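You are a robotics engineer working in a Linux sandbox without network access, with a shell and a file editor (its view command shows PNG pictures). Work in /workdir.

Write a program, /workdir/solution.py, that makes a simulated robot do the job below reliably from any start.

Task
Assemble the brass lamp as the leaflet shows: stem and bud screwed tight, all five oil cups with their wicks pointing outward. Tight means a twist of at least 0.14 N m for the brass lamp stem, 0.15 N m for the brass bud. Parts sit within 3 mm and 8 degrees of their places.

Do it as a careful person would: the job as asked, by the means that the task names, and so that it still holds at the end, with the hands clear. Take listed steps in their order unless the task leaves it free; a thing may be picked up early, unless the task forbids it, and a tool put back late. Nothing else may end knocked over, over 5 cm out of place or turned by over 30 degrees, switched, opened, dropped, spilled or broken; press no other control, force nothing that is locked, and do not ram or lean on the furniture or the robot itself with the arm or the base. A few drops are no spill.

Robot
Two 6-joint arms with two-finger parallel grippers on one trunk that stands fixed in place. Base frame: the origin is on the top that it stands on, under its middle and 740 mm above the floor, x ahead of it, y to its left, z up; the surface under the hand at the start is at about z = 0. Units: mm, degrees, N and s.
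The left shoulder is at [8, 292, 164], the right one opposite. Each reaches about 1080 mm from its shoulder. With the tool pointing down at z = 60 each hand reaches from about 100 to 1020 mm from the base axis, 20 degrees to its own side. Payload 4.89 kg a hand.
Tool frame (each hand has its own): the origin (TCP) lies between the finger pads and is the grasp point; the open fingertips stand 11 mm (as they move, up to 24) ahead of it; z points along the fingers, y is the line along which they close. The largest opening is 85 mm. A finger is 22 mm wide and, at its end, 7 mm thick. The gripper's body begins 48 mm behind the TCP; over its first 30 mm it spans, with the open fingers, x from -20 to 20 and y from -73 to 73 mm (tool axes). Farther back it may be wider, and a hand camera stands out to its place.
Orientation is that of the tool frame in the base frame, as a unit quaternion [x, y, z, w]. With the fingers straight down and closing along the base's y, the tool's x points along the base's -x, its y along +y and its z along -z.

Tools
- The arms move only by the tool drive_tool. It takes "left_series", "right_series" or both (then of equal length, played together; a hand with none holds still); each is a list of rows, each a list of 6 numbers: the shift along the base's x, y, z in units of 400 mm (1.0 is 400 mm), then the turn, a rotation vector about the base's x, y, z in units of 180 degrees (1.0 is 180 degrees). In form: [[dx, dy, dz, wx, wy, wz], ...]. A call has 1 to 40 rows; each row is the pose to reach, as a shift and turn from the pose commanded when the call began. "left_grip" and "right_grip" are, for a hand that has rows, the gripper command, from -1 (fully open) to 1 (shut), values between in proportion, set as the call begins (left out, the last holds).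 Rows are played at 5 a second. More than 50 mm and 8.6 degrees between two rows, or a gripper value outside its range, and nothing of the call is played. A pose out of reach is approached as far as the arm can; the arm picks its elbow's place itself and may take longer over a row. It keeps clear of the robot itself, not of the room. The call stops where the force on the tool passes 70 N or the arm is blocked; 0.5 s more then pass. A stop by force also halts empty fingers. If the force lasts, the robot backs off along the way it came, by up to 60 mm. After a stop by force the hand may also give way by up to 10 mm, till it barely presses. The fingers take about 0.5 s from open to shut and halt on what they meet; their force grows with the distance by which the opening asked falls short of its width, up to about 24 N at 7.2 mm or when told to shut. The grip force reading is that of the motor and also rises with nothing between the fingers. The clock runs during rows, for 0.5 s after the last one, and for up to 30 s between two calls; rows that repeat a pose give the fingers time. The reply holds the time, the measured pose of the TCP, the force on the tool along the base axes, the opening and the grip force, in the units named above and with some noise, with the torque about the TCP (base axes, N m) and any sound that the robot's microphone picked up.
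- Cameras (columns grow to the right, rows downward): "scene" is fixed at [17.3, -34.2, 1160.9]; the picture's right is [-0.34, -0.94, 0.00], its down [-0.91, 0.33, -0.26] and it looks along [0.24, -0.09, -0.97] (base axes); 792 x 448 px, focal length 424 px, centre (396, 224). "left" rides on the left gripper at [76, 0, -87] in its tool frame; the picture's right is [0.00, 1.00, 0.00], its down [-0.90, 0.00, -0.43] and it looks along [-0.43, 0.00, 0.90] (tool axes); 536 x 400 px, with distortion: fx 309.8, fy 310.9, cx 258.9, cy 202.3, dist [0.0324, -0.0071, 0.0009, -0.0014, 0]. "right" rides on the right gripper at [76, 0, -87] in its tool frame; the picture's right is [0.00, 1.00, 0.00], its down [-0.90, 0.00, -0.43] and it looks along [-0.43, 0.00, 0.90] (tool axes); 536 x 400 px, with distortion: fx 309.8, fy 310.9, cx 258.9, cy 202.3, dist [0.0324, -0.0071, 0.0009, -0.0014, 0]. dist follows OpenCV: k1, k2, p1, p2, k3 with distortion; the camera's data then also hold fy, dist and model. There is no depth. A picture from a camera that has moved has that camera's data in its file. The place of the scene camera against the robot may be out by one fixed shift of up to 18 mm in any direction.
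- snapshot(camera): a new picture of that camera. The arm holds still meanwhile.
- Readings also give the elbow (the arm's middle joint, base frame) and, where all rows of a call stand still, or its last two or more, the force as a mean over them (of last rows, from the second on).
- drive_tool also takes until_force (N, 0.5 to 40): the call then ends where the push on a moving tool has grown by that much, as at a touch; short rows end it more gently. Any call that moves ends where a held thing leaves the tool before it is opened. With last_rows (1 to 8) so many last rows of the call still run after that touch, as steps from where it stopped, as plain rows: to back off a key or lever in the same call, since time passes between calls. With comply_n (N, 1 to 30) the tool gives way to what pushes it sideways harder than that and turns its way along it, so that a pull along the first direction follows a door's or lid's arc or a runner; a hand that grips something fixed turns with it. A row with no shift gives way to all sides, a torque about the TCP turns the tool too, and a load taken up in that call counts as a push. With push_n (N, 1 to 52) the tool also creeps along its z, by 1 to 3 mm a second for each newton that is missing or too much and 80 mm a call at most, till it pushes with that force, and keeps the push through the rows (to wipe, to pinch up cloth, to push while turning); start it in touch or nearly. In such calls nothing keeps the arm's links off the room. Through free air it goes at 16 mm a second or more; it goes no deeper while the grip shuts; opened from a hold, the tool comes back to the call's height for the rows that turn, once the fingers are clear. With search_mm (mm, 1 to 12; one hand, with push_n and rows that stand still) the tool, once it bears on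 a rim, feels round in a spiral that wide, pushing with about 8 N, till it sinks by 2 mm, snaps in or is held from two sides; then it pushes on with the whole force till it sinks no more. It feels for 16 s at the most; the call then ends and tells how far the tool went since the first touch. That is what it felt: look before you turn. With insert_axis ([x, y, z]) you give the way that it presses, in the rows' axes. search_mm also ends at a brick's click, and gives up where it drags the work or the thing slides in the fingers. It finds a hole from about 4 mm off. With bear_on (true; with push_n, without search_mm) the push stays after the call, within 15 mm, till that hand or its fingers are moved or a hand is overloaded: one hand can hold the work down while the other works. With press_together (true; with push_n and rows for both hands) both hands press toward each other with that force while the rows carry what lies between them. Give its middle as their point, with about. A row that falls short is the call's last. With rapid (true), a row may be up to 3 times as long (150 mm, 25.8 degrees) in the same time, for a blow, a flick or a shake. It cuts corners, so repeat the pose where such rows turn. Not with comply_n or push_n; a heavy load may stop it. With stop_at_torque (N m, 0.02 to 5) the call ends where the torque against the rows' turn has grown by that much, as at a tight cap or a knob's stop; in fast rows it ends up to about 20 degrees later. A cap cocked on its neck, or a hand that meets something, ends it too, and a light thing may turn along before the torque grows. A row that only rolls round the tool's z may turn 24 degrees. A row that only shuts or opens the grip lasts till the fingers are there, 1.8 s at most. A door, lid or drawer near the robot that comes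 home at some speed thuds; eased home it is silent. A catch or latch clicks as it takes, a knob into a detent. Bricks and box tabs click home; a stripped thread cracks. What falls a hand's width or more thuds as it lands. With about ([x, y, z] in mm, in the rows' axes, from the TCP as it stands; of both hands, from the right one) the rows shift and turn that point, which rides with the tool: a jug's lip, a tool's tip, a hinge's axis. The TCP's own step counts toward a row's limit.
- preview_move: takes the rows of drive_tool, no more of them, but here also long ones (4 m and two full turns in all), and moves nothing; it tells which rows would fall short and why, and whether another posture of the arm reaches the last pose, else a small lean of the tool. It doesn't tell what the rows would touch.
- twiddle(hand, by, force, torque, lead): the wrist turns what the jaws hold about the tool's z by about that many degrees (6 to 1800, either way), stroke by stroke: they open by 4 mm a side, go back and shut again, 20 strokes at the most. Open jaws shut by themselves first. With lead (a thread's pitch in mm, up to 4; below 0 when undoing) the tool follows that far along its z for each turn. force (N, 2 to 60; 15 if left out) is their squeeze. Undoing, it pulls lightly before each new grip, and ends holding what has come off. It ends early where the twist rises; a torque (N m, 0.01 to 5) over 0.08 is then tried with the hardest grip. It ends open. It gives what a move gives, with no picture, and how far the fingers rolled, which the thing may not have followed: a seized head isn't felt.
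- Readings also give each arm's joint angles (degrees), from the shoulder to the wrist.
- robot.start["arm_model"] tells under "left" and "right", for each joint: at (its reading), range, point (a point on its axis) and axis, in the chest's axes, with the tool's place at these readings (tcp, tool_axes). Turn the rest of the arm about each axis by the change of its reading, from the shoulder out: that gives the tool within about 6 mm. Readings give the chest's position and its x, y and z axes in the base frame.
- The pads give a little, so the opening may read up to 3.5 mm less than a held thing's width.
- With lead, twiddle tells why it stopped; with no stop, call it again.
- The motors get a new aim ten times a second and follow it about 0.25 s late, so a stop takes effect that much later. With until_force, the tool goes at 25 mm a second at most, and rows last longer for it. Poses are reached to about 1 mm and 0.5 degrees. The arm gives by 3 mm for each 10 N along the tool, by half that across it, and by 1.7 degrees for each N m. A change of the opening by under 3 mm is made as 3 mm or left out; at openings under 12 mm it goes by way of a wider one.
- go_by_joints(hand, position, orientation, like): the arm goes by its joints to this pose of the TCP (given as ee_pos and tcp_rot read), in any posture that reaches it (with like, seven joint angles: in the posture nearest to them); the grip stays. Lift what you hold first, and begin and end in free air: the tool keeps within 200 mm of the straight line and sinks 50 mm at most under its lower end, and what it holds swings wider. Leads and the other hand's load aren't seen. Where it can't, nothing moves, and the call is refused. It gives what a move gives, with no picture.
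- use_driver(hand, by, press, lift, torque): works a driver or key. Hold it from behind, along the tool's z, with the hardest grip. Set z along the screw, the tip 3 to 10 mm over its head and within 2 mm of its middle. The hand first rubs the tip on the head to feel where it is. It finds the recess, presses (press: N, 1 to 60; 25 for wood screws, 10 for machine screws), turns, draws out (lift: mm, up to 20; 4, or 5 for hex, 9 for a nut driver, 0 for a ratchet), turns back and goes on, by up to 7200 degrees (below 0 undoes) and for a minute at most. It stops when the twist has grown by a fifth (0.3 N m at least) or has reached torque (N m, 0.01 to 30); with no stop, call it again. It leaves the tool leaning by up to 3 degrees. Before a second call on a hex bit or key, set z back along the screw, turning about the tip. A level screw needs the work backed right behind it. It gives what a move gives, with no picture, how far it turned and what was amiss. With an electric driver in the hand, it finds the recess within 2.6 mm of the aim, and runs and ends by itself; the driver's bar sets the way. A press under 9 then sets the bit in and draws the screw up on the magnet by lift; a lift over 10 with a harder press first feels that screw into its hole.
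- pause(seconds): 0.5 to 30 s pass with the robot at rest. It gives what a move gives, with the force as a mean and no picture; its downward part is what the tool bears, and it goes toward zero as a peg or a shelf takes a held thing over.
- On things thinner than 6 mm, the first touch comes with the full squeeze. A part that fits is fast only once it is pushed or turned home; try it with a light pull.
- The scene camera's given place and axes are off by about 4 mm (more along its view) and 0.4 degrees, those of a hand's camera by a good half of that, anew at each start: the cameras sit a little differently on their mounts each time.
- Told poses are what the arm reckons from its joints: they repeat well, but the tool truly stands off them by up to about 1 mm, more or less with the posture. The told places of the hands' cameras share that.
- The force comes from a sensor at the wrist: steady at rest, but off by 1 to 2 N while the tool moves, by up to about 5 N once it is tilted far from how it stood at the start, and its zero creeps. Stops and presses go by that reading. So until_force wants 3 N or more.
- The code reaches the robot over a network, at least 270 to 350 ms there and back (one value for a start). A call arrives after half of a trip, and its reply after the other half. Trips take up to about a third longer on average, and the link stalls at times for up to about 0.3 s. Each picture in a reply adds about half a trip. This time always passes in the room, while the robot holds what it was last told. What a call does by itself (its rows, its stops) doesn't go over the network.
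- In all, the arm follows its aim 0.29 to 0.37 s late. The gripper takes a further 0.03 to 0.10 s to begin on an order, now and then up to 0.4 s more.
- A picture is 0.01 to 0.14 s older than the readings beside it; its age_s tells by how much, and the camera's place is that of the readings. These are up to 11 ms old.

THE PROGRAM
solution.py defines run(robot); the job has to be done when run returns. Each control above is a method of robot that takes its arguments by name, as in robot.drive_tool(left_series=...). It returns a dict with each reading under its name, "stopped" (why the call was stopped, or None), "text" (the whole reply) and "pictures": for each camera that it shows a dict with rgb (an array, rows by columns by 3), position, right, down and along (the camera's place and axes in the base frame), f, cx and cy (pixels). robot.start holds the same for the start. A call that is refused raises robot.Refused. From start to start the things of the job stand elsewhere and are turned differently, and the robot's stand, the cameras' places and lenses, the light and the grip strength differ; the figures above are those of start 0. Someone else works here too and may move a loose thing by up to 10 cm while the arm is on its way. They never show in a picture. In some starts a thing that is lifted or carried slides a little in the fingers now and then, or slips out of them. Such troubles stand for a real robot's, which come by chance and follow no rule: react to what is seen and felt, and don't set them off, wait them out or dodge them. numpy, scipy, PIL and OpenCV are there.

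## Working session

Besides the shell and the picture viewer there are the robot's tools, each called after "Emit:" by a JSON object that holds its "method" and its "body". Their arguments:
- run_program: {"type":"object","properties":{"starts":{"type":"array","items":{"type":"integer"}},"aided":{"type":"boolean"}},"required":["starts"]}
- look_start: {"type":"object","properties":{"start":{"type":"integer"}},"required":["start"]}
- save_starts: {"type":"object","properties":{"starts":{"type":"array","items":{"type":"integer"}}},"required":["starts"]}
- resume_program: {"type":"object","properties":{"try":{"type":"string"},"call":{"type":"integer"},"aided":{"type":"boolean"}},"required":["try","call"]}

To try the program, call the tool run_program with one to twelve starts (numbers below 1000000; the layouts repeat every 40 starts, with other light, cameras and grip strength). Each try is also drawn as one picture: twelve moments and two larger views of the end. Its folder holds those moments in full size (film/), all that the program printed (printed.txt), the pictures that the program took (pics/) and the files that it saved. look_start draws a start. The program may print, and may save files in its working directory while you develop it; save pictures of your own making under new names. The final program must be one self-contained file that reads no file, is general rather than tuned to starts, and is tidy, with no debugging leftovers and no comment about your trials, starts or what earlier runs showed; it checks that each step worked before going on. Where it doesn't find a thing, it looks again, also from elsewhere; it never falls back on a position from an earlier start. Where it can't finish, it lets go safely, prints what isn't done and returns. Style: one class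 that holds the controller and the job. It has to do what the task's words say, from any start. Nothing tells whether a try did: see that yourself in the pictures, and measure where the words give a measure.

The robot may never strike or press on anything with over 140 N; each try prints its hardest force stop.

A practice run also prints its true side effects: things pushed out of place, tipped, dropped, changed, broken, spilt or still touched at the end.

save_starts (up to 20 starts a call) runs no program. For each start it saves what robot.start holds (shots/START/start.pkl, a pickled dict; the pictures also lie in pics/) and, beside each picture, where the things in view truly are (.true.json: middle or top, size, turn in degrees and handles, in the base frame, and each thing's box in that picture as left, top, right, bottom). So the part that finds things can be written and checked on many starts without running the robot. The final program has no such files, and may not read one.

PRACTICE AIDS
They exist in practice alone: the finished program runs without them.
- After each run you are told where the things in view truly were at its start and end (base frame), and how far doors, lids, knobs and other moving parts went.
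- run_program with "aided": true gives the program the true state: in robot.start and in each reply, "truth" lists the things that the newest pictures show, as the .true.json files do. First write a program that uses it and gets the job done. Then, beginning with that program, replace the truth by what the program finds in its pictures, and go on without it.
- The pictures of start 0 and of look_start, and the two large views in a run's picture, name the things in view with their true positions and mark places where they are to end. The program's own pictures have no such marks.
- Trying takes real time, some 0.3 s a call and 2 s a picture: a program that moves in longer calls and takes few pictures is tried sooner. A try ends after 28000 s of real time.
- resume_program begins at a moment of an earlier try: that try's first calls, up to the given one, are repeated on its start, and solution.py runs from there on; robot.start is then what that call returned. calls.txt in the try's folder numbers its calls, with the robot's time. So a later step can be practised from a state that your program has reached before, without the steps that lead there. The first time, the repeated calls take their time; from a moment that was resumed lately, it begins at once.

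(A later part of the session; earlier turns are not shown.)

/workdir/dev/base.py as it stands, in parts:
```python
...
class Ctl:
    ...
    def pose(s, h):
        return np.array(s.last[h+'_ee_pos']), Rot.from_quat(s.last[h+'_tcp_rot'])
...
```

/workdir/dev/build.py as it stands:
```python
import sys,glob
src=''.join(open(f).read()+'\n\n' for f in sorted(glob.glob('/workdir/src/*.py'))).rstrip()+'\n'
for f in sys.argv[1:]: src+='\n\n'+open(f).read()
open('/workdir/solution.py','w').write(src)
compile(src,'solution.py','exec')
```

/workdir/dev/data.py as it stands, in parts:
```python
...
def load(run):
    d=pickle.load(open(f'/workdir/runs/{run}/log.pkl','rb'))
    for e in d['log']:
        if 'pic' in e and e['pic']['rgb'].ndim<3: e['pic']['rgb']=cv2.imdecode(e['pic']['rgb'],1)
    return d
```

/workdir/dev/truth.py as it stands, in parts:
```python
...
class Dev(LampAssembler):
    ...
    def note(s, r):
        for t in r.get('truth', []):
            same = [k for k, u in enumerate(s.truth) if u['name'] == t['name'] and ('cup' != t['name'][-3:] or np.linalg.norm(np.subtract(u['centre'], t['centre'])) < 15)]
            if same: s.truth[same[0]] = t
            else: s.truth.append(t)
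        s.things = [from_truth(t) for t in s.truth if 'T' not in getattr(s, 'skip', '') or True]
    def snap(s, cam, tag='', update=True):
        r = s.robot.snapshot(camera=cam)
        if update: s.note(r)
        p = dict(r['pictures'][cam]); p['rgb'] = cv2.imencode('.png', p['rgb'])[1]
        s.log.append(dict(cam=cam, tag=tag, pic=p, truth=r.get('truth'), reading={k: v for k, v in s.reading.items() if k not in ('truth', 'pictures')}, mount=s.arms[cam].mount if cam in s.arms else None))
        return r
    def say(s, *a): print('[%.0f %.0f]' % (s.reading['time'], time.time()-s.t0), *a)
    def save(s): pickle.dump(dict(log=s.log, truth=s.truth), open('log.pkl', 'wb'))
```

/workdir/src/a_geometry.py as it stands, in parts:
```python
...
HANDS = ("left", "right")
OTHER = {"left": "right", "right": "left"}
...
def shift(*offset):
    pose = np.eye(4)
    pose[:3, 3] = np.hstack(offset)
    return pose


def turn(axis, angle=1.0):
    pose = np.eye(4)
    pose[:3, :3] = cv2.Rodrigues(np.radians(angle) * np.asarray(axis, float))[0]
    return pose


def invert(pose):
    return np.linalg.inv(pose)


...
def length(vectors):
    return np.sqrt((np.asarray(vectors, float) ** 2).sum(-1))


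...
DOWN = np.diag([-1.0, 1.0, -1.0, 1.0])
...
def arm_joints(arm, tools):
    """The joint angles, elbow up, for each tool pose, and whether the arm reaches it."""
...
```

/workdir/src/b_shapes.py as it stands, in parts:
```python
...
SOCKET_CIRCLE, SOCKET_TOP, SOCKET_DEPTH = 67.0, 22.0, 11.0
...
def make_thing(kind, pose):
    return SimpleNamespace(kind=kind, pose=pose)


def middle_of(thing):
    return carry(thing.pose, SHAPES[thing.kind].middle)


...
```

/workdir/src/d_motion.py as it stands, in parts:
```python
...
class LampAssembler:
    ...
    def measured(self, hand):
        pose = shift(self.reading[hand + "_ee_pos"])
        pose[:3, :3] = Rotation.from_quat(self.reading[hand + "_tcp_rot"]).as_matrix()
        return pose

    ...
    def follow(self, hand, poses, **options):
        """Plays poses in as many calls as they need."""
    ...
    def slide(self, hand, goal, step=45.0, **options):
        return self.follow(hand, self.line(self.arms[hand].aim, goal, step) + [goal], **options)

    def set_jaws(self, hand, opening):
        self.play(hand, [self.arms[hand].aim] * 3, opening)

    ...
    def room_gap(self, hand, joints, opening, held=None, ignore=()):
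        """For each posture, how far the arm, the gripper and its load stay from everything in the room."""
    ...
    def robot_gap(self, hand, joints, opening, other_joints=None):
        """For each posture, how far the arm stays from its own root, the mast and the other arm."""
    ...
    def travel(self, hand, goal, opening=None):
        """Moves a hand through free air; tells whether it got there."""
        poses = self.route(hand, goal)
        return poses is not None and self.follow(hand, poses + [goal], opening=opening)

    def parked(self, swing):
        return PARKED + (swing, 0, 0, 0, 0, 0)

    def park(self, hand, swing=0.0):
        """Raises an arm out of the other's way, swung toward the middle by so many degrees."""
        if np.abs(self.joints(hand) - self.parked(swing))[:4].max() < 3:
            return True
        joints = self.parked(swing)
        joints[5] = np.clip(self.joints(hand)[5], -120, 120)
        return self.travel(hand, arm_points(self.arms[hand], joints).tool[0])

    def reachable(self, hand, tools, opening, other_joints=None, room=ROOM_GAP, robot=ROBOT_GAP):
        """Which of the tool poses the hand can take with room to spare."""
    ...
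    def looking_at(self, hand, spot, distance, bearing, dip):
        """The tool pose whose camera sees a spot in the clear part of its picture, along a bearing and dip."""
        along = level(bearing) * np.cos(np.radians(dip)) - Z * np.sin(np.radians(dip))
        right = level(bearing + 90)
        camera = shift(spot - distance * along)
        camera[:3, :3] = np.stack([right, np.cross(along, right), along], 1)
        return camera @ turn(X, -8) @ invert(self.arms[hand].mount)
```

View /workdir/pics/m1.png

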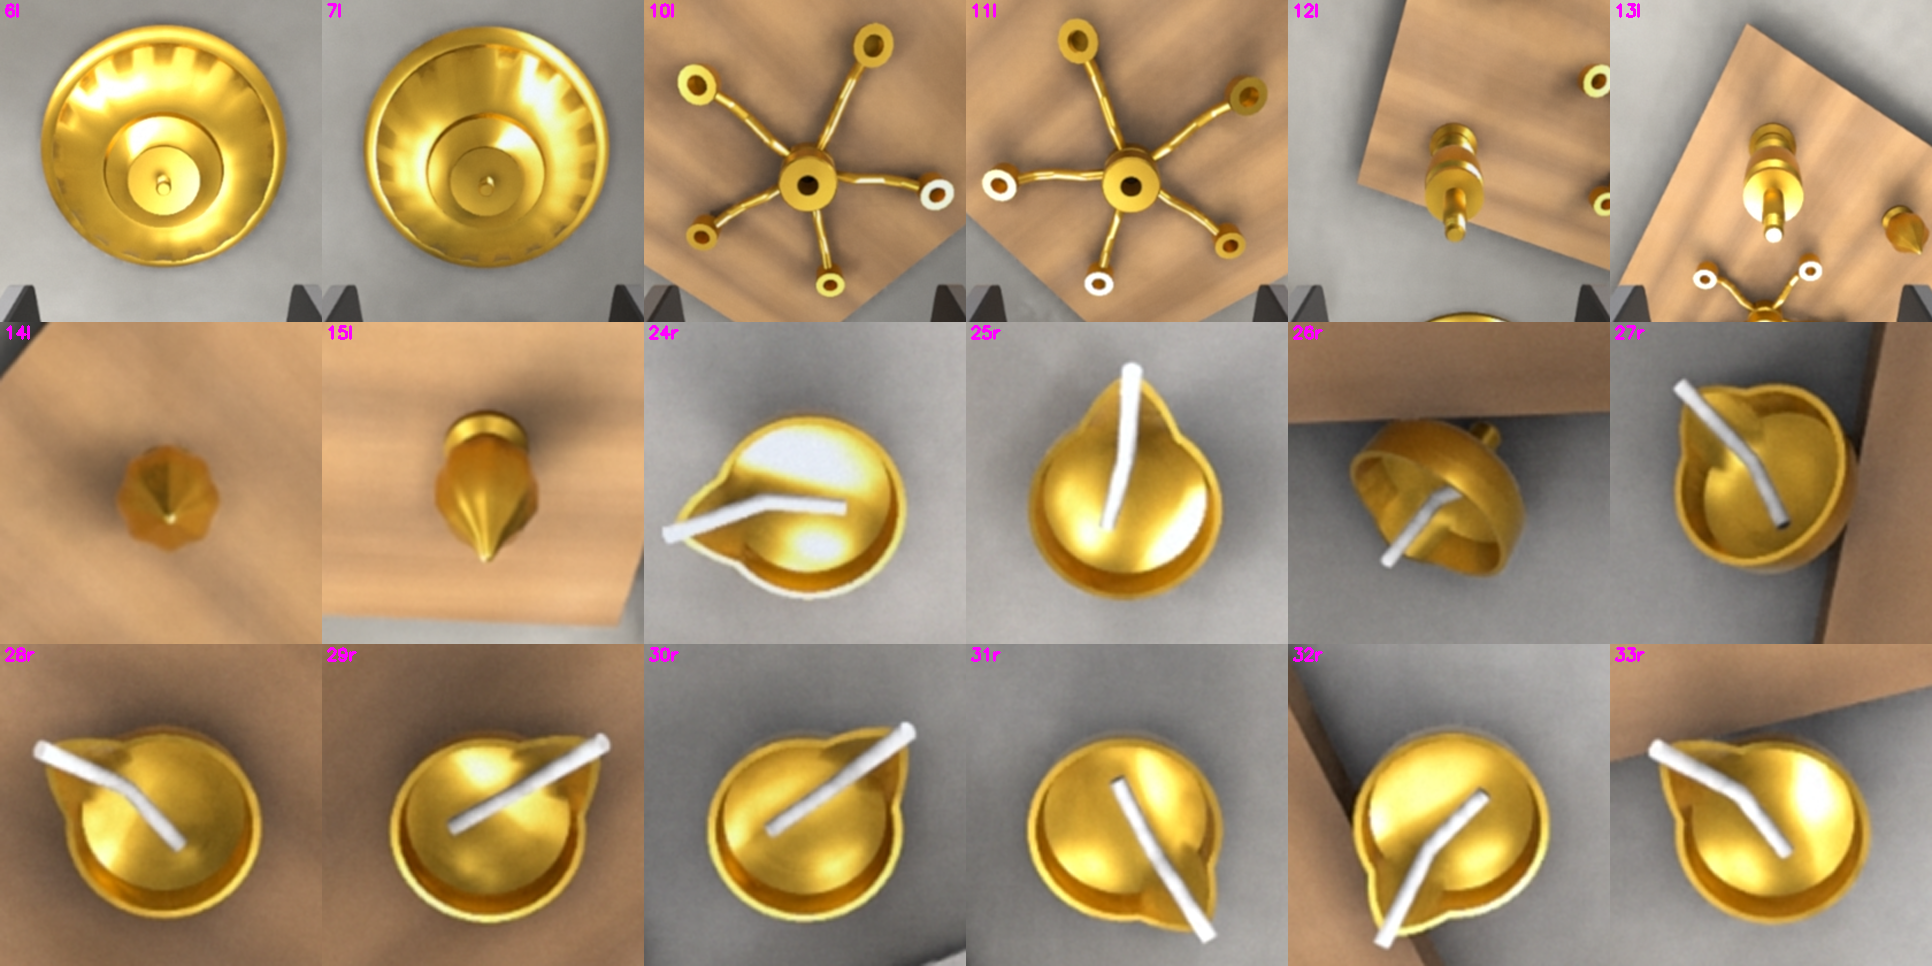

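```bash
cd /workdir && cat dev/e6.py && ls runs && tail -30 runs/010_start0/calls.txt | cut -c1-200 && tail -5 runs/009_start0/calls.txt | cut -c1-200; cat runs/010_start0/printed.txt | cut -c1-250 | head -50
```

```text
def g(w): return 1-2*w/85
def run(robot):
    c = Ctl(robot); out = []
    rng = np.random.default_rng(0)
    def survey(h, pts):
        p0, R0 = c.cmd[h]
        o = 'left' if h == 'right' else 'right'
        for tgt, yaw, pitch, via in pts:
            R = down(yaw, pitch)
            w = list((R*R0.inv()).as_rotvec(degrees=True)/180)
            rows = [list((np.array(via)-p0)/400)+w, list((np.array(tgt)-p0)/400)+w]
            t0 = time.time()
            try: r = robot.preview_move(**{h+'_series': rows})['text']
            except robot.Refused as e: r = 'REF '+str(e)
            out.append(dict(h=h, tgt=list(tgt), via=list(via), R=R.as_quat(), yaw=yaw, pitch=pitch, text=r, oq=c.last[o+'_joint angles'], op=c.last[h+'_opening'], dt=time.time()-t0))
    h = 'left'
    c.move(h, [341.5, 306, 200], down(0), grip=g(50))
    c.move(h, [341.5, 306, 57], step=20, hold=2)
    c.move(h, [341.5, 306, 57], grip=1, hold=6)
    for z in (59, 61, 64, 68, 73, 80, 100): c.move(h, [341.5, 306, z], step=2, hold=2)
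    c.snap(h)
    c.move(h, [341.5, 306, 55], step=2, until_force=4)
    c.move(h, c.cmd[h][0], grip=g(50), hold=3)
    c.move(h, [341.5, 306, 300])
    c.move('right', [450, -550, 330], grip=g(50))
    # own shoulder and pole, left arm
    pts = []
    for yaw in (-90, 0, 90):
        for z in (45, 150, 300): pts.append(([150, 330, z], yaw, 0, [400, 330, z]))
        for z in (45, 150, 300): pts.append(([-30, 0, z], yaw, 0, [300, 0, z]))
        for z in (45, 200): pts.append(([0, -30, z], yaw, 0, [200, 150, z]))
        for z in (45, 200): pts.append(([20, -20, z], yaw, 0, [150, -150, z]))
    survey('left', pts)
    for park, yaw in (([350, 400, 620], 0), ([300, 100, 680], -30), ([-150, 800, 400], 100)):
        c.move('left', park, down(yaw))
        print(c.last['left_joint angles'])
        c.move('right', [400, -100, 300], down(60))
        pts = []
        for yaw in (0, 90, 180):
            for z in (52, 150, 280):
                for y in (300, 420): pts.append(([100, y, z], yaw, 0, [400, y, z]))
        survey('right', pts)
        c.move('right', [450, -450, 330], down(0))
        c.snap('scene')
        if park[0] == 300: c.move('left', [450, 600, 500], down(20))
    pickle.dump(out, open('survey.pkl', 'wb'))
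002_start1
004_start0
005_start0
006_start0
007_start0
008_start0
009_start0
010_start0
011_start0
012_start10
012_start17
012_start2
012_start8
37 177.9 s drive_tool
38 180.8 s drive_tool
39 184.4 s drive_tool
40 186.4 s drive_tool
41 186.8 s snapshot
42 188.1 s drive_tool
43 188.5 s snapshot
44 190.5 s drive_tool
45 192.5 s drive_tool
46 192.9 s snapshot
47 195.7 s drive_tool
48 197.7 s drive_tool
49 198.0 s snapshot
50 201.6 s drive_tool
51 203.4 s pause
52 203.8 s snapshot
53 206.5 s twiddle
54 206.9 s snapshot
55 209.6 s twiddle
56 210.0 s snapshot
57 211.8 s drive_tool
58 214.2 s drive_tool
59 216.3 s drive_tool
60 216.7 s snapshot
61 219.1 s drive_tool
62 219.5 s snapshot
63 223.3 s drive_tool
64 225.7 s drive_tool
65 226.0 s snapshot
66 229.8 s drive_tool
20 144.2 s twiddle
21 144.5 s snapshot
22 157.4 s twiddle
23 157.7 s snapshot
24 158.3 s snapshot
left move [277.  57. 260.] -> [277.   57.  260.3] ang 0.11 F [0.2, -0.3, -1.4] M [0.04, 0.04, 0.0] op 50.0 0.0 t 146.7 None []
left move [341.5 306.  200. ] -> [341.3 306.1 200.2] ang 0.43 F [-0.1, -1.0, -0.2] M [0.16, -0.03, 0.01] op 50.0 0.1 t 150.9 None []
left move [341.5 306.   59. ] -> [341.  306.1  59.3] ang 0.51 F [-0.2, -0.3, 0.4] M [0.04, -0.02, 0.01] op 50.0 0.0 t 153.9 None []
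left move [341.5 306.   59. ] -> [340.9 306.1  59.4] ang 0.41 F [-0.5, -0.5, 0.7] M [0.07, 0.0, 0.02] op 29.9 23.5 t 156.7 None []
left move [341.5 306.  240. ] -> [340.9 306.2 240.1] ang 0.51 F [-0.5, -0.6, -0.7] M [0.11, -0.08, -0.01] op 0.0 13.0 t 159.2 stopped in row 9 (left hand): the held thing left the tool; the commanded pose is now the measured one []
left move [277.  57. 210.] -> [277.   57.  209.6] ang 0.23 F [-0.7, 0.0, -0.4] M [0.0, -0.09, 0.01] op 0.0 13.2 t 162.6 None []
left move [277.  57. 155.] -> [277.2  56.9 180.5] ang 0.11 F [-0.2, -0.1, 0.6] M [0.05, -0.03, 0.01] op 0.0 12.7 t 167.4 stopped in row 17 (left hand): the force on the tool changed by as much as was asked; the commanded pose now lies on the row's li
   >> {'ee_pos': [277.2, 56.9, 180.5], 'tcp_rot': [0.003, 1.0, 0.0, 0.002], 'contact_force': [-0.4, -0.1, 0.4], 'mean force': [-0.19, -0.14, 0.29], 'moment': [0.05, -0.04, 0.0], 'opening': 0.0, 'finger_force': 13.7} None 169.3
   TEXT []
   TRUTH [('brass lamp foot', [277.0, 57.0, 24.0], -81.0, 0, [0.0, 47.0]), ('five-armed brass bracket', [336.0, 307.0, 33.0], -92.0, 0, [20.0, 46.0]), ('brass lamp stem', [277.0, 57.0, 96.0], -93.0, 0, [36.0, 157.0]), ('stem board', [296.0, 308.0, 16
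left move [277.2  56.9 180.5] -> [277.2  56.8 180.7] ang 0.11 F [-0.2, -0.2, -0.2] M [0.04, -0.02, 0.01] op 50.4 0.0 t 172.1 None []
left move [277.  57. 280.] -> [276.8  57.  279.8] ang 0.11 F [-0.1, -0.4, -0.6] M [0.07, -0.01, -0.01] op 50.4 0.1 t 173.9 None []
   TRUTH [('brass lamp foot', [277.0, 57.0, 24.0], -81.0, 0, [0.0, 47.0]), ('five-armed brass bracket', [336.0, 307.0, 33.0], -92.0, 0, [20.0, 46.0]), ('brass lamp stem', [277.0, 57.0, 96.0], -93.0, 0, [36.0, 157.0]), ('stem board', [296.0, 308.0, 16
left move [350. 400. 620.] -> [349.4 400.1 620. ] ang 0.16 F [-0.4, -0.4, -0.5] M [0.05, -0.04, 0.0] op 50.4 0.0 t 177.9 None []
right move [ 400. -100.  320.] -> [ 399.1 -100.2  320.4] ang 0.11 F [0.2, -0.4, 0.4] M [0.06, 0.02, 0.0] op 85.3 0.1 t 180.8 None []
right move [300. 349. 320.] -> [299.5 349.5 320.1] ang 0.08 F [0.4, -1.0, 0.1] M [0.13, 0.03, 0.0] op 50.0 0.2 t 184.4 None []
right move [212. 349. 150.] -> [228.6 348.8 183.6] ang 0.23 F [0.3, 0.4, -0.4] M [-0.06, 0.03, 0.0] op 50.0 0.0 t 186.4 None []
right move [212. 349.  52.] -> [228.8 348.7 182.4] ang 0.00 F [0.4, 0.3, -0.2] M [-0.05, 0.05, 0.01] op 50.0 0.2 t 188.1 None []
right move [212. 349.  52.] -> [228.8 348.7 182.5] ang 0.00 F [0.3, 0.5, -0.3] M [-0.07, 0.04, 0.02] op 0.0 19.4 t 190.5 None []
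right move [212. 349. 280.] -> [211.6 349.  279.8] ang 0.00 F [-0.1, -0.4, -1.0] M [0.06, -0.03, 0.01] op 0.0 19.1 t 192.5 None []
right move [277.  57. 280.] -> [276.2  57.7 279.6] ang 0.50 F [-0.3, 0.4, 0.0] M [-0.07, -0.05, 0.01] op 0.0 19.5 t 195.7 None []
right move [277.  57. 200.] -> [276.4  57.4 199.2] ang 0.50 F [0.3, -0.2, 0.3] M [0.02, 0.04, 0.01] op 0.0 19.0 t 197.7 None []
right move [277.  57. 175.] -> [276.4  57.6 180.2] ang 0.38 F [-0.3, -0.3, 0.4] M [0.0, -0.04, 0.01] op 0.0 18.9 t 201.6 stopped in row 12 (right hand): the force on the tool changed by as much as was asked; the commanded pose now lies on the row's l
   >> {'ee_pos': [276.4, 57.6, 180.2], 'tcp_rot': [-0.385, 0.923, 0.002, -0.003], 'contact_force': [-0.2, -0.2, 0.3], 'mean force': [-0.16, -0.23, 0.16], 'moment': [0.0, -0.03, 0.01], 'opening': 0.0, 'finger_force': 19.0} None 203.4
   TEXT []
   TRUTH [('brass lamp foot', [277.0, 57.0, 24.0], -81.0, 0, [0.0, 47.0]), ('five-armed brass bracket', [336.0, 307.0, 33.0], -92.0, 0, [20.0, 46.0]), ('brass lamp stem', [277.0, 57.0, 96.0], -93.0, 0, [36.0, 157.0]), ('brass bud', [212.0, 349.0, 42.
   >> {'ee_pos': [276.4, 57.6, 180.2], 'tcp_rot': [-0.385, 0.923, 0.002, -0.003], 'contact_force': [0.0, 0.0, 0.1], 'mean force': [-0.15, -0.16, 0.14], 'moment': [-0.01, -0.01, 0.01], 'opening': 0.0, 'finger_force': 19.7} the jaws are shut, and hold 
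   TEXT ['fingers rolled: 0.0', 'strokes: 0', 'stopped: the jaws are shut, and hold nothing']
   TRUTH [('brass lamp foot', [277.0, 57.0, 24.0], -81.0, 0, [0.0, 47.0]), ('five-armed brass bracket', [336.0, 307.0, 33.0], -92.0, 0, [20.0, 46.0]), ('brass lamp stem', [277.0, 57.0, 96.0], -93.0, 0, [36.0, 157.0]), ('brass bud', [212.0, 349.0, 42.
   >> {'ee_pos': [276.4, 57.6, 180.2], 'tcp_rot': [-0.385, 0.923, 0.002, -0.003], 'contact_force': [-0.1, -0.2, 0.1], 'mean force': [-0.14, -0.1, 0.14], 'moment': [0.01, -0.02, 0.01], 'opening': 0.0, 'finger_force': 19.2} the jaws are shut, and hold 
   TEXT ['fingers rolled: 0.0', 'strokes: 0', 'stopped: the jaws are shut, and hold nothing']
   TRUTH [('brass lamp foot', [277.0, 57.0, 24.0], -81.0, 0, [0.0, 47.0]), ('five-armed brass bracket', [336.0, 307.0, 33.0], -92.0, 0, [20.0, 46.0]), ('brass lamp stem', [277.0, 57.0, 96.0], -93.0, 0, [36.0, 157.0]), ('brass bud', [212.0, 349.0, 42.
right move [276.4  57.6 260.2] -> [276.7  57.7 260.3] ang 0.00 F [0.0, 0.2, 0.1] M [-0.03, -0.01, 0.0] op 0.0 19.5 t 211.8 None []
right move [276.4  57.6 260.2] -> [276.7  57.7 260. ] ang 0.16 F [0.1, 0.2, -0.1] M [-0.03, 0.0, -0.01] op 0.0 19.4 t 214.2 None []
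right move [308.   57.  233.7] -> [308.   56.9 234.3] ang 0.49 F [0.7, -0.5, -0.6] M [0.1, 0.12, 0.02] op 0.0 19.3 t 216.3 None []
right move [266.   57.  238.4] -> [266.3  56.7 238.3] ang 0.33 F [0.6, -0.2, -0.1] M [0.03, 0.08, 0.0] op 0.0 19.4 t 219.1 None []
right move [277. -50. 330.] -> [277.4 -50.6 330. ] ang 0.56 F [-0.5, 0.4, -0.4] M [-0.06, -0.08, 0.02] op 0.0 19.9 t 223.3 None []
right move [277.  -30.3 231.2] -> [277.1 -30.7 231.2] ang 0.47 F [1.5, -1.7, -1.2] M [0.3, 0.2, 0.15] op 0.0 19.4 t 225.7 None []
right move [ 325. -245.  300.] -> [ 325.2 -245.1  299.7] ang 0.38 F [-0.3, 0.1, -0.2] M [-0.02, -0.06, 0.01] op 0.0 19.6 t 229.8 None []
```

```bash
cd /workdir && python3 - <<'E'
import json,glob
for s in range(40):
    T={}
    for f in glob.glob(f'shots/{s}/pics/*.true.json'):
        j=json.load(open(f))
        for t in (j if isinstance(j,list) else j.get('things',[])):
            T[(t['name'],tuple(t['centre']))]=t
    cups=[t for (n,c),t in T.items() if n=='brass oil cup']
    foot=[t for (n,c),t in T.items() if 'foot' in n]
    print(s,[tuple(int(v) for v in f['centre'][:2]) for f in foot],' '.join('(%d,%d%s)'%(t['centre'][0],t['centre'][1],' T' if t['tilt'] else (' B' if t['centre'][2]>20 else '')) for t in cups))
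E
```

```text
0 [(279, 54)] (530,-295) (113,-126) (325,-245 B) (374,-83)
1 [(291, 109)] (445,32) (326,-195 B) (551,-212)
2 [(249, -18)] (2,-164) (297,-453 T) (276,-295 B) (394,-125) (248,-177)
3 [(283, -47)] (96,-185) (168,-257) (325,-295 B) (601,-343) (421,-149)
4 [(276, 71)] (124,26) (325,-195 B) (273,-63) (354,-351 T)
5 [(339, 54)] (241,-145 B) (326,-195 B) (158,-139 T) (486,-288 T)
6 [(291, 5)] (577,-364) (401,-141) (306,-307 B) (466,-320 T)
7 [(271, -12)] (417,52) (330,-173 T) (325,-295 B) (610,-256)
8 [(309, -15)] (330,-467 T) (164,-332 T) (321,-311 B) (128,-103) (599,-314)
9 [(293, -15)] (262,-164 T) (127,-107) (324,-293 B) (454,38) (443,-117)
10 [(310, -117)] (115,-242) (515,-449) (326,-345 B) (450,-219 T) (485,-363 T)
11 [(334, -2)] (113,-207) (503,-326 T) (326,-295 B) (370,-485) (295,-168 T)
12 [(335, 1)] (217,-501 T) (298,-322 B) (341,-182 T) (269,-207)
13 [(295, -103)] (503,-424 T) (399,-527 T) (332,-370 B) (97,-188)
14 [(278, -30)] (126,-25) (82,-272) (275,-295 B) (520,-280) (399,-118)
15 [(288, -30)] (149,-143) (302,-177 T) (326,-295 B) (400,-451 T) (411,-345 B)
16 [(292, 49)] (58,-130) (232,-128) (325,-245 B) (420,-84) (497,-363 T)
17 [(280, -19)] (162,-258 T) (159,-355 T) (326,-283 B) (321,-150 T) (518,-275)
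18 [(327, -18)] (97,-201) (181,-78) (326,-295 B) (492,-293 T) (389,-459 T)
19 [(289, 205)] (325,36) (105,-165) (325,-95 B) (522,-105) (84,120)
20 [(274, 79)] (177,-363 T) (165,-202) (321,-230 B) (403,-175 B) (371,-95 T)
21 [(313, 5)] (349,-133) (183,-46) (302,-331 B) (449,48) (207,-215 T)
22 [(268, -150)] (439,-228) (181,-472 T) (328,-394 B) (51,-240) (491,-441)
23 [(321, 76)] (176,107) (271,-337 T) (300,-186 B) (456,-305 T) (392,-63 T)
24 [(311, -67)] (171,-355) (326,-346 B) (366,-224 T) (500,-442 T)
25 [(278, -10)] (463,-406) (167,-257 T) (321,-242 B) (489,-239 T)
26 [(287, -25)] (132,-94) (316,-297 B) (417,19) (308,-168 T)
27 [(288, -32)] (420,-91) (512,-378) (326,-295 B) (424,-163 T) (129,-221)
28 [(324, -155)] (32,-189) (161,-518 T) (326,-395 B) (554,-423) (307,-560 T)
29 [(306, 29)] (214,-228 B) (625,-256) (305,-266 B) (95,-54) (419,-404 T)
30 [(307, 76)] (169,-118 T) (389,-62 T) (328,-185 B) (148,-14) (171,-205)
31 [(285, 89)] (351,-45) (56,-267) (325,-195 B) (433,-12) (576,-198)
32 [(292, 87)] (357,-73 T) (325,-195 B) (496,-246 T)
33 [(324, -19)] (162,-97) (423,-159) (326,-295 B) (493,-291 T) (303,-147)
34 [(274, -61)] (410,-148) (598,-291) (316,-310 B) (401,-360 B)
35 [(267, -9)] (247,-161) (436,-110) (325,-295 B) (122,-197) (494,-385 T)
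36 [(278, -95)] (414,-176) (503,-388 T) (330,-407 B) (157,-205) (377,-289 T)
37 [(321, 59)] (407,-75 T) (54,-267) (325,-195 B) (90,-23) (491,-252 T)
38 [(287, 22)] (105,-41) (162,-290 T) (361,-116) (440,-79)
39 [(308, -70)] (115,-200) (488,-457 T) (326,-345 B) (460,-173) (490,-367 T)
```

```bash
cd /workdir && python3 - <<'E'
import json,glob,pickle,numpy as np
A={}
for s in range(40):
    T={}
    for f in glob.glob(f'shots/{s}/pics/*.true.json'):
        j=json.load(open(f))
        for t in (j if isinstance(j,list) else j.get('things',[])):
            T[(t['name'],tuple(t['centre']))]=t
    A[s]=list(T.values())
    g=lambda k:[t for (n,c),t in T.items() if n.endswith(k)]
    st=pickle.load(open(f'shots/{s}/start.pkl','rb'))
    b=np.add(st['chest position'],st['arm_model']['left']['point'][0]); b2=np.add(st['chest position'],st['arm_model']['right']['point'][0])
    o=''
    for k in('stem','bud','bracket'):
        for t in g(k): o+=' %s(%d,%d) d=%d'%(k,*t['centre'][:2],min(np.hypot(*(np.array(t['centre'][:2])-bb[:2])) for bb in (b,b2)))
    print(s,o,'| zB',[t['centre'][2] for t in g('cup') if t['centre'][2]>20], 'n',len(g('cup')))
pickle.dump(A,open('dev/layouts.pkl','wb'))
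print(b,b2)
E
```

```text
0  stem(210,239) d=235 bud(212,349) d=167 bracket(335,306) d=297 | zB [24.0] n 4
1  stem(214,335) d=175 bud(232,444) d=173 bracket(348,385) d=290 | zB [24.0] n 3
2  stem(179,211) d=240 bud(194,320) d=167 bracket(312,264) d=296 | zB [24.0] n 5
3  stem(218,172) d=294 bud(235,281) d=223 bracket(352,222) d=352 | zB [24.0] n 5
4  stem(217,247) d=233 bud(216,357) d=168 bracket(341,318) d=298 | zB [24.0] n 4
5  stem(205,297) d=190 bud(213,407) d=153 bracket(334,359) d=280 | zB [24.0, 24.0] n 4
6  stem(229,187) d=287 bud(217,296) d=199 bracket(344,270) d=321 | zB [24.0] n 4
7  stem(220,162) d=303 bud(204,271) d=207 bracket(333,249) d=322 | zB [24.0] n 4
8  stem(236,173) d=303 bud(214,280) d=208 bracket(344,266) d=323 | zB [24.0] n 5
9  stem(250,142) d=336 bud(243,252) d=248 bracket(369,220) d=368 | zB [24.0] n 5
10  stem(227,143) d=323 bud(228,253) d=236 bracket(351,213) d=357 | zB [24.0] n 5
11  stem(206,249) d=224 bud(235,355) d=186 bracket(344,284) d=314 | zB [24.0] n 5
12  stem(233,197) d=282 bracket(344,287) d=313 | zB [24.0] n 4
13  stem(240,175) d=304 bud(246,285) d=230 bracket(368,238) d=357 | zB [24.0] n 4
14  stem(186,149) d=298 bud(173,259) d=196 bracket(301,233) d=305 | zB [24.0] n 5
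15  stem(206,214) d=252 bud(232,321) d=198 bracket(343,252) d=328 | zB [24.0, 24.0] n 5
16  stem(231,255) d=237 bud(209,363) d=159 bracket(339,349) d=287 | zB [24.0] n 5
17  stem(209,235) d=237 bracket(343,286) d=313 | zB [24.0] n 5
18  stem(231,195) d=282 bud(220,304) d=197 bracket(348,277) d=321 | zB [24.0] n 5
19  stem(230,412) d=170 bracket(357,477) d=302 | zB [24.0] n 5
20  stem(226,323) d=192 bud(230,433) d=170 bracket(352,389) d=293 | zB [24.0, 24.0] n 5
21  stem(226,175) d=295 bud(231,285) d=217 bracket(353,239) d=344 | zB [24.0] n 5
22  stem(228,113) d=350 bud(212,222) d=249 bracket(341,200) d=356 | zB [24.0] n 5
23  stem(235,267) d=232 bud(246,377) d=190 bracket(365,325) d=319 | zB [24.0] n 5
24  bud(215,246) d=233 bracket(345,235) d=339 | zB [24.0] n 4
25  stem(221,272) d=218 bud(219,382) d=163 bracket(344,344) d=294 | zB [24.0] n 4
26  stem(201,191) d=268 bud(211,301) d=192 bracket(331,249) d=320 | zB [24.0] n 4
27  stem(227,215) d=264 bud(232,324) d=196 bracket(354,278) d=326 | zB [24.0] n 5
28  stem(240,91) d=374 bud(240,201) d=283 bracket(364,160) d=399 | zB [24.0] n 5
29  stem(234,246) d=246 bud(221,355) d=173 bracket(349,330) d=302 | zB [24.0, 24.0] n 5
30  stem(225,312) d=197 bracket(339,398) d=279 | zB [24.0] n 5
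31  stem(216,312) d=189 bud(208,422) d=148 bracket(335,390) d=276 | zB [24.0] n 5
32  stem(243,303) d=217 bud(244,413) d=184 bracket(368,372) d=311 | zB [24.0] n 3
33  stem(214,188) d=278 bud(235,296) d=214 bracket(349,233) d=344 | zB [24.0] n 5
34  stem(219,186) d=283 bud(208,296) d=193 bracket(336,268) d=315 | zB [24.0, 24.0] n 4
35  stem(248,188) d=298 bud(228,296) d=208 bracket(357,279) d=328 | zB [24.0] n 5
36  stem(207,116) d=337 bud(224,224) d=255 bracket(340,166) d=377 | zB [24.0] n 5
37  stem(238,301) d=214 bud(215,409) d=155 bracket(345,395) d=286 | zB [24.0] n 5
38  stem(235,252) d=242 bud(228,362) d=177 bracket(354,330) d=307 | zB [] n 4
39  stem(232,108) d=356 bud(217,217) d=256 bracket(345,195) d=363 | zB [24.0] n 5
[ 60.1 420.  163.9] [  60.1 -420.   163.9]
```

```bash
cd /workdir && python3 - <<'E'
s=open('dev/truth.py').read()
s=s.replace("        for t in r.get('truth', []):\n","        for t in r.get('truth', []):\n            if not any(w in t['name'] for w in ('brass', 'cup board', 'stem board')) or 'foot_top_z' not in t: continue\n")
open('dev/truth.py','w').write(s)
E
cat > dev/c2.py <<'E'
def run(robot):
    c = Dev(robot)
    try: job(c)
    finally: c.save()
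def rd(c, h):
    r = c.reading
    return 'p %s F %s op %.1f %s %s' % (r[h+'_ee_pos'], r.get(h+'_mean force', r[h+'_contact_force']), r[h+'_opening'], (r['stopped'] or '')[:60], [l for l in r['text'].split('\n') if 'sound' in l or 'heard' in l or 'rolled' in l])
def tr(c, r, *keys):
    return [(t['name'][-7:], t['centre'], t['yaw'], t['tilt'], t['foot_top_z']) for t in r['truth'] if any(t['name'].endswith(k) for k in keys)]
def get(c, kind): return [t for t in c.things if t.kind == kind]
def around(c, h, spot, dist, bs, tag, dips=(70, 60, 80, 50)):
    arm = c.arms[h]; th = arm.side*arm_joints(arm, shift(spot+100*Z) @ DOWN)[0][0, 0]
    for b0 in bs:
        cands = [c.looking_at(h, spot, d, th+b0+db, dip) for d in (dist, dist+50, dist+110) for dip in dips for db in (0, 20, -20, 40, -40)]
        ok = c.reachable(h, cands, 85)
        if ok.any() and c.travel(h, cands[int(np.argmax(ok))]): r = c.snap(h, tag)
    return r
def plan(c, hands, thing, height, targets, yaws, op):
    for h in hands:
        best = None
        for T in targets:
            for y in yaws:
                grip = shift(0, 0, height) @ turn(Z, y) @ DOWN
                tools = [thing.pose @ grip, T @ grip, shift(0, 0, 60) @ thing.pose @ grip, shift(0, 0, 40) @ T @ grip]
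                j, ok = arm_joints(c.arms[h], tools)
                if not ok.all(): continue
                g = c.robot_gap(h, j, op, c.parked(0)).min()
                if g < 45 or c.room_gap(h, j, op, ignore=[thing]).min() < 2: continue
                cost = np.abs(j[:, 5]).max()
                if best is None or cost < best[0]: best = (cost, h, grip, T)
        if best: return best[1:]
def pick(c, h, thing, grip, op):
    c.park(OTHER[h])
    G = thing.pose @ grip
    ok = c.travel(h, shift(0, 0, 60) @ G, op); c.snap(h, 'pre-'+thing.kind, False)
    c.slide(h, G, 20); c.snap(h, 'at-'+thing.kind, False)
    c.set_jaws(h, 0); c.say('grip', thing.kind, ok, rd(c, h))
    ok = c.follow(h, [shift(0, 0, z) @ G for z in (2, 4, 7, 10, 14, 18, 24, 32, 45, 65, 80, 80, 80)])
    c.say('lift', ok, rd(c, h)); c.arms[h].held = make_thing(thing.kind, invert(grip))
    c.truth = [t for t, u in zip(c.truth, c.things) if u is not thing]; c.things = [u for u in c.things if u is not thing]
    c.snap(h, 'held-'+thing.kind, False)
def lower(c, h, P, above, need, force=4):
    c.slide(h, shift(0, 0, above) @ P, 15); c.snap(h, 'above', False)
    for dx, dy in [(0, 0)] + [(1.5*np.cos(a), 1.5*np.sin(a)) for a in np.radians([0, 120, 240, 60, 180, 300])]:
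        Q = shift(dx, dy, 0) @ P
        c.slide(h, shift(0, 0, above) @ Q, 5)
        c.slide(h, shift(0, 0, -4) @ Q, 1.5, until_force=force)
        z = c.measured(h)[2, 3]-P[2, 3]
        c.say(' lower %.1f %.1f dz %.1f' % (dx, dy, z), rd(c, h))
        if z < need: return True
def screw(c, h, tq):
    for i in range(5):
        c.reading = c.robot.twiddle(hand=h, by=900, force=20, torque=tq, lead=1.25); c.arms[h].aim = c.measured(h)
        c.say(' tw', rd(c, h))
        if c.reading['stopped']: break
def away(c, h, op):
    c.arms[h].held = None
    c.set_jaws(h, op); c.slide(h, shift(0, 0, 70) @ c.arms[h].aim, 15)
def job(c):
    for h in HANDS: c.slide(h, shift(0, 0, 400-c.arms[h].aim[2, 3]) @ c.arms[h].aim)
    c.park('left'); c.park('right')
    for h in ('right', 'left'):
        s = -c.arms[h].side
        for spot, b, dip in (((250, -100*s, 0), -30*s, 80), ((250, -380*s, 0), -90*s, 62)):
            if c.travel(h, c.looking_at(h, np.array(spot, float), 560, b, dip)): c.snap(h, 'over')
        if h == 'right': c.park(h)
    c.say([(t.kind, np.round(t.pose[:3, 3]).tolist()) for t in c.things])
    F = shift(get(c, 'foot')[0].pose[:3, 3]); yaws = range(0, 360, 20)
    any_yaw = [F @ turn(Z, a) for a in range(0, 360, 45)]
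    th = get(c, 'stem')[0]
    h, grip, T = plan(c, ['left'], th, 85, [shift(0, 0, 36) @ T for T in any_yaw], yaws, 50)
    pick(c, h, th, grip, 50); c.travel(h, shift(0, 0, 50) @ T @ grip); c.snap(h, 'hover', False)
    lower(c, h, T @ grip, 15, 8); screw(c, h, 0.2); away(c, h, 85)
    r = around(c, h, F[:3, 3]+130*Z, 170, (-50, 50), 'lamp1'); c.say(tr(c, r, 'foot', 'stem'))
    F = shift(get(c, 'foot')[0].pose[:3, 3]); any_yaw = [F @ turn(Z, a) for a in range(0, 360, 72)]
    th = get(c, 'bracket')[0]
    h, grip, T = plan(c, ['left'], th, 37, [shift(0, 0, 122.5) @ T for T in any_yaw], yaws, 50)
    pick(c, h, th, grip, 50); c.travel(h, shift(0, 0, 70) @ T @ grip); c.snap(h, 'hover', False)
    lower(c, h, T @ grip, 38, 4, 6); away(c, h, 60); c.set_jaws(h, 85)
    r = around(c, h, F[:3, 3]+145*Z, 190, (-50, 50), 'lamp2'); c.say(tr(c, r, 'foot', 'stem', 'bracket'))
    F = shift(get(c, 'foot')[0].pose[:3, 3])
    th = get(c, 'bud')[0]
    h, grip, T = plan(c, ['left', 'right'], th, 32, [shift(0, 0, 148.5) @ F @ turn(Z, a) for a in range(0, 360, 45)], yaws, 46)
    pick(c, h, th, grip, 46); c.travel(h, shift(0, 0, 40) @ T @ grip); c.snap(h, 'hover', False)
    lower(c, h, T @ grip, 13, 6); screw(c, h, 0.21); away(c, h, 85)
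    r = around(c, h, F[:3, 3]+145*Z, 190, (-50, 50), 'lamp3'); c.say(tr(c, r, 'foot', 'stem', 'bracket', 'bud'))
    free = list(range(5))
    for pos in [t['centre'] for t in c.truth if t['name'].endswith('cup') and not t['tilt']]:
        th = min(get(c, 'cup'), key=lambda t: length(middle_of(t)-pos))
        B = get(c, 'bracket')[0].pose.copy(); B[:2, 3] = get(c, 'foot')[0].pose[:2, 3]
        ts = [B @ turn(Z, 72*k) @ shift(67, 0, SOCKET_TOP-11) for k in free]
        p = plan(c, ['right', 'left'], th, 37, ts, (0, 180), 60)
        if not p: c.say('no plan', pos); continue
        h, grip, T = p; free.pop([T is t for t in ts].index(True))
        pick(c, h, th, grip, 60); c.travel(h, shift(0, 0, 45) @ T @ grip); c.snap(h, 'hover', False)
        lower(c, h, T @ grip, 15, 8)
        P = c.arms[h].aim
        for k in range(2):
            c.slide(h, shift(0, 0, -6) @ T @ grip, 1.0, until_force=4); c.reading = c.robot.pause(seconds=0.5); c.say(' push', rd(c, h))
        r = c.snap(h, 'in', False); c.say(tr(c, r, 'foot', 'bracket', 'cup'))
        away(c, h, 56); c.set_jaws(h, 85)
        r = around(c, h, F[:3, 3]+145*Z, 210, (0,), 'lamp4'); c.say(tr(c, r, 'foot', 'cup'))
    c.park(h)
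E
python3 dev/build.py dev/truth.py dev/c2.py
```

```text
(no output)
```

Emit:
{"method": "run_program", "body": {"starts": [9,28], "aided": true}}

```text
start 9: the program ran to its end; ended at 574 s after 205 calls; force stops 0; side effects: none; picture: runs/013_start9/film.png
truly, at the start (base frame, mm): brass lamp foot middle [293.0, -15.0, 24.0], turned -82.0 degrees; five-armed brass bracket middle [369.0, 220.0, 33.0], turned -86.0 degrees; brass oil cup middle [262.0, -164.0, 9.0], turned -155.0 degrees; brass oil cup middle [127.0, -107.0, 15.0], turned -173.0 degrees; brass oil cup middle [324.0, -293.0, 24.0], turned -87.0 degrees; brass oil cup middle [454.0, 38.0, 15.0], turned -16.0 degrees; brass oil cup middle [443.0, -117.0, 15.0], turned 59.0 degrees; brass lamp stem middle [250.0, 142.0, 80.0], turned -86.0 degrees; brass bud middle [243.0, 252.0, 42.0], turned -86.0 degrees; brass lamp leaflet middle [604.0, 7.0, 133.0], turned -90.0 degrees; stem board middle [330.0, 218.0, 16.0], turned -86.0 degrees; oil cup board middle [330.0, -313.0, 10.0], turned -87.0 degrees
truly, at the end (base frame, mm): brass lamp foot middle [293.0, -14.0, 24.0], turned -87.0 degrees; five-armed brass bracket middle [288.0, -11.0, 134.0], turned -123.0 degrees; brass oil cup middle [262.0, -164.0, 9.0], turned -155.0 degrees; brass oil cup middle [365.0, -11.0, 145.0], turned 93.0 degrees; brass oil cup middle [237.0, -59.0, 145.0], turned -50.0 degrees; brass oil cup middle [322.0, -77.0, 23.0], turned 10.0 degrees; brass oil cup middle [312.0, 55.0, 145.0], turned 166.0 degrees; brass lamp stem middle [293.0, -14.0, 96.0], turned -88.0 degrees; brass bud middle [293.0, -14.0, 169.0], turned -109.0 degrees
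.5 0.0 dz 16.8 p [316.0, -76.2, 185.8] F [-0.8, 1.1, 1.6] op 41.3 stopped in row 3 (right hand): the force on the tool changed []
[515 643]  lower 0.8 -1.3 dz 16.6 p [317.5, -77.0, 185.6] F [-1.3, 0.7, 1.6] op 41.3 stopped in row 3 (right hand): the force on the tool changed []
[518 648]  push p [317.6, -77.6, 185.5] F [-1.16, 1.21, 1.12] op 41.3  []
[521 652]  push p [317.6, -77.6, 185.5] F [-1.29, 1.19, 1.01] op 41.3  []
[521 654] [('mp foot', [293.0, -14.0, 24.0], -87.0, 0, [0.0, 47.0]), ('bracket', [288.0, -11.0, 134.0], -123.0, 0, [121.0, 147.0]), ('oil cup', [262.0, -164.0, 9.0], -155.0, 47, [-25.0, 43.0]), ('oil cup', [365.0, -11.0, 145.0], 93.0, 0, [130.0, 159.0]), ('oil cup', [237.0, -59.0, 145.0], -50.0, 0, [130.0, 159.0]), ('oil cup', [320.0, -81.0, 155.0], 30.0, 5, [137.0, 172.0]), ('oil cup', [443.0, -117.0, 15.0], 59.0, 0, [0.0, 29.0])]
[530 663] [('mp foot', [293.0, -14.0, 24.0], -87.0, 0, [0.0, 47.0]), ('oil cup', [262.0, -164.0, 9.0], -155.0, 47, [-25.0, 43.0]), ('oil cup', [365.0, -11.0, 145.0], 93.0, 0, [130.0, 159.0]), ('oil cup', [237.0, -59.0, 145.0], -50.0, 0, [130.0, 159.0]), ('oil cup', [322.0, -77.0, 23.0], 10.0, 156, [-2.0, 49.0]), ('oil cup', [443.0, -117.0, 15.0], 59.0, 0, [0.0, 29.0])]
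[539 673] grip cup True p [438.8, -114.8, 36.8] F [-0.55, 0.61, 1.18] op 41.6  []
[543 677] lift True p [438.8, -114.9, 117.0] F [-0.57, 0.32, -0.3] op 41.6  []
[555 692]  lower 0.0 0.0 dz 0.1 p [310.5, 51.1, 169.1] F [-0.1, 1.6, -1.0] op 41.6 stopped in row 13 (right hand): the force on the tool change []
[558 697]  push p [310.3, 51.1, 167.2] F [0.87, 2.64, -0.08] op 41.6  []
[561 702]  push p [310.3, 51.1, 167.2] F [0.96, 2.19, 0.5] op 41.6  []
[561 704] [('mp foot', [293.0, -14.0, 24.0], -87.0, 0, [0.0, 47.0]), ('bracket', [288.0, -11.0, 134.0], -123.0, 0, [121.0, 147.0]), ('oil cup', [262.0, -164.0, 9.0], -155.0, 47, [-25.0, 43.0]), ('oil cup', [365.0, -11.0, 145.0], 93.0, 0, [130.0, 159.0]), ('oil cup', [237.0, -59.0, 145.0], -50.0, 0, [130.0, 159.0]), ('oil cup', [322.0, -77.0, 23.0], 10.0, 156, [-2.0, 49.0]), ('oil cup', [312.0, 55.0, 145.0], 166.0, 1, [130.0, 160.0])]
[570 714] [('mp foot', [293.0, -14.0, 24.0], -87.0, 0, [0.0, 47.0]), ('oil cup', [262.0, -164.0, 9.0], -155.0, 47, [-25.0, 43.0]), ('oil cup', [365.0, -11.0, 145.0], 93.0, 0, [130.0, 159.0]), ('oil cup', [237.0, -59.0, 145.0], -50.0, 0, [130.0, 159.0]), ('oil cup', [322.0, -77.0, 23.0], 10.0, 156, [-2.0, 49.0]), ('oil cup', [312.0, 55.0, 145.0], 166.0, 0, [130.0, 159.0])]

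start 28: the program ran to its end; ended at 459 s after 125 calls; force stops 0; side effects: none; picture: runs/013_start28/film.png
truly, at the start (base frame, mm): brass lamp foot middle [324.0, -155.0, 24.0], turned -111.0 degrees; five-armed brass bracket middle [364.0, 160.0, 33.0], turned -90.0 degrees; brass oil cup middle [32.0, -189.0, 15.0], turned 156.0 degrees; brass oil cup middle [161.0, -518.0, 9.0], turned -79.0 degrees; brass oil cup middle [326.0, -395.0, 24.0], turned -90.0 degrees; brass oil cup middle [554.0, -423.0, 15.0], turned 15.0 degrees; brass oil cup middle [307.0, -560.0, 14.0], turned 131.0 degrees; brass lamp stem middle [240.0, 91.0, 80.0], turned -90.0 degrees; brass bud middle [240.0, 201.0, 42.0], turned -90.0 degrees; brass lamp leaflet middle [598.0, -136.0, 133.0], turned -89.0 degrees; stem board middle [325.0, 160.0, 16.0], turned -90.0 degrees; oil cup board middle [330.0, -415.0, 10.0], turned -90.0 degrees
truly, at the end (base frame, mm): brass lamp foot middle [325.0, -155.0, 24.0], turned -113.0 degrees; five-armed brass bracket middle [320.0, -152.0, 134.0], turned -125.0 degrees; brass oil cup middle [32.0, -189.0, 15.0], turned 156.0 degrees; brass oil cup middle [267.0, -199.0, 145.0], turned -53.0 degrees; brass oil cup middle [397.0, -154.0, 145.0], turned 91.0 degrees; brass oil cup middle [307.0, -560.0, 14.0], turned 131.0 degrees; brass lamp stem middle [325.0, -155.0, 96.0], turned -88.0 degrees; brass bud middle [325.0, -155.0, 169.0], turned -156.0 degrees
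0 397]  tw p [324.5, -154.7, 179.6] F [-0.45, 0.19, 0.06] op 38.0 the twist at the wrist rose to the torque asked for ['fingers rolled: 547.0']
[372 412] [('mp foot', [325.0, -155.0, 24.0], -113.0, 0, [0.0, 47.0]), ('bracket', [320.0, -152.0, 134.0], -125.0, 0, [121.0, 147.0]), ('mp stem', [325.0, -155.0, 96.0], -88.0, 0, [36.0, 157.0]), ('ass bud', [325.0, -155.0, 169.0], -156.0, 0, [147.0, 191.0])]
[372 412] no plan [32.0, -189.0, 15.0]
[386 426] grip cup True p [330.5, -395.0, 46.0] F [0.27, -0.27, 0.63] op 41.6  []
[390 431] lift True p [330.3, -395.0, 125.9] F [0.26, -0.13, -0.61] op 41.6  []
[400 448]  lower 0.0 0.0 dz -2.2 p [271.1, -195.5, 166.8] F [0.9, -0.4, 0.5] op 41.6 stopped in row 14 (right hand): the force on the tool change []
[403 452]  push p [271.1, -195.5, 166.8] F [1.05, -0.41, 0.66] op 41.6  []
[406 457]  push p [271.1, -195.5, 166.8] F [1.1, -0.42, 0.68] op 41.6  []
[406 458] [('mp foot', [325.0, -155.0, 24.0], -113.0, 0, [0.0, 47.0]), ('bracket', [320.0, -152.0, 134.0], -125.0, 0, [121.0, 147.0]), ('oil cup', [32.0, -189.0, 15.0], 156.0, 0, [0.0, 29.0]), ('oil cup', [267.0, -199.0, 145.0], -53.0, 1, [130.0, 159.0]), ('oil cup', [554.0, -423.0, 15.0], 15.0, 0, [0.0, 29.0])]
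[414 467] [('mp foot', [325.0, -155.0, 24.0], -113.0, 0, [0.0, 47.0]), ('oil cup', [32.0, -189.0, 15.0], 156.0, 0, [0.0, 29.0]), ('oil cup', [267.0, -199.0, 145.0], -53.0, 0, [130.0, 159.0]), ('oil cup', [554.0, -423.0, 15.0], 15.0, 0, [0.0, 29.0])]
[425 478] grip cup True p [553.0, -418.8, 37.4] F [0.55, -0.97, 0.25] op 41.6  []
[428 484] lift True p [552.6, -418.6, 117.1] F [0.02, -0.58, -0.78] op 41.6  []
[440 502]  lower 0.0 0.0 dz -1.2 p [391.9, -154.2, 167.8] F [0.6, -0.6, 1.1] op 41.6 stopped in row 14 (right hand): the force on the tool change []
[443 506]  push p [391.9, -154.2, 167.8] F [0.44, -0.53, 0.88] op 41.6  []
[446 512]  push p [391.9, -154.1, 167.8] F [0.98, -1.22, 0.69] op 41.6  []
[446 514] [('mp foot', [325.0, -155.0, 24.0], -113.0, 0, [0.0, 47.0]), ('bracket', [320.0, -152.0, 134.0], -125.0, 0, [121.0, 147.0]), ('oil cup', [32.0, -189.0, 15.0], 156.0, 0, [0.0, 29.0]), ('oil cup', [267.0, -199.0, 145.0], -53.0, 0, [130.0, 159.0]), ('oil cup', [397.0, -154.0, 145.0], 91.0, 1, [130.0, 159.0])]
[455 524] [('mp foot', [325.0, -155.0, 24.0], -113.0, 0, [0.0, 47.0]), ('oil cup', [32.0, -189.0, 15.0], 156.0, 0, [0.0, 29.0]), ('oil cup', [267.0, -199.0, 145.0], -53.0, 0, [130.0, 159.0]), ('oil cup', [397.0, -154.0, 145.0], 91.0, 0, [130.0, 159.0])]
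```

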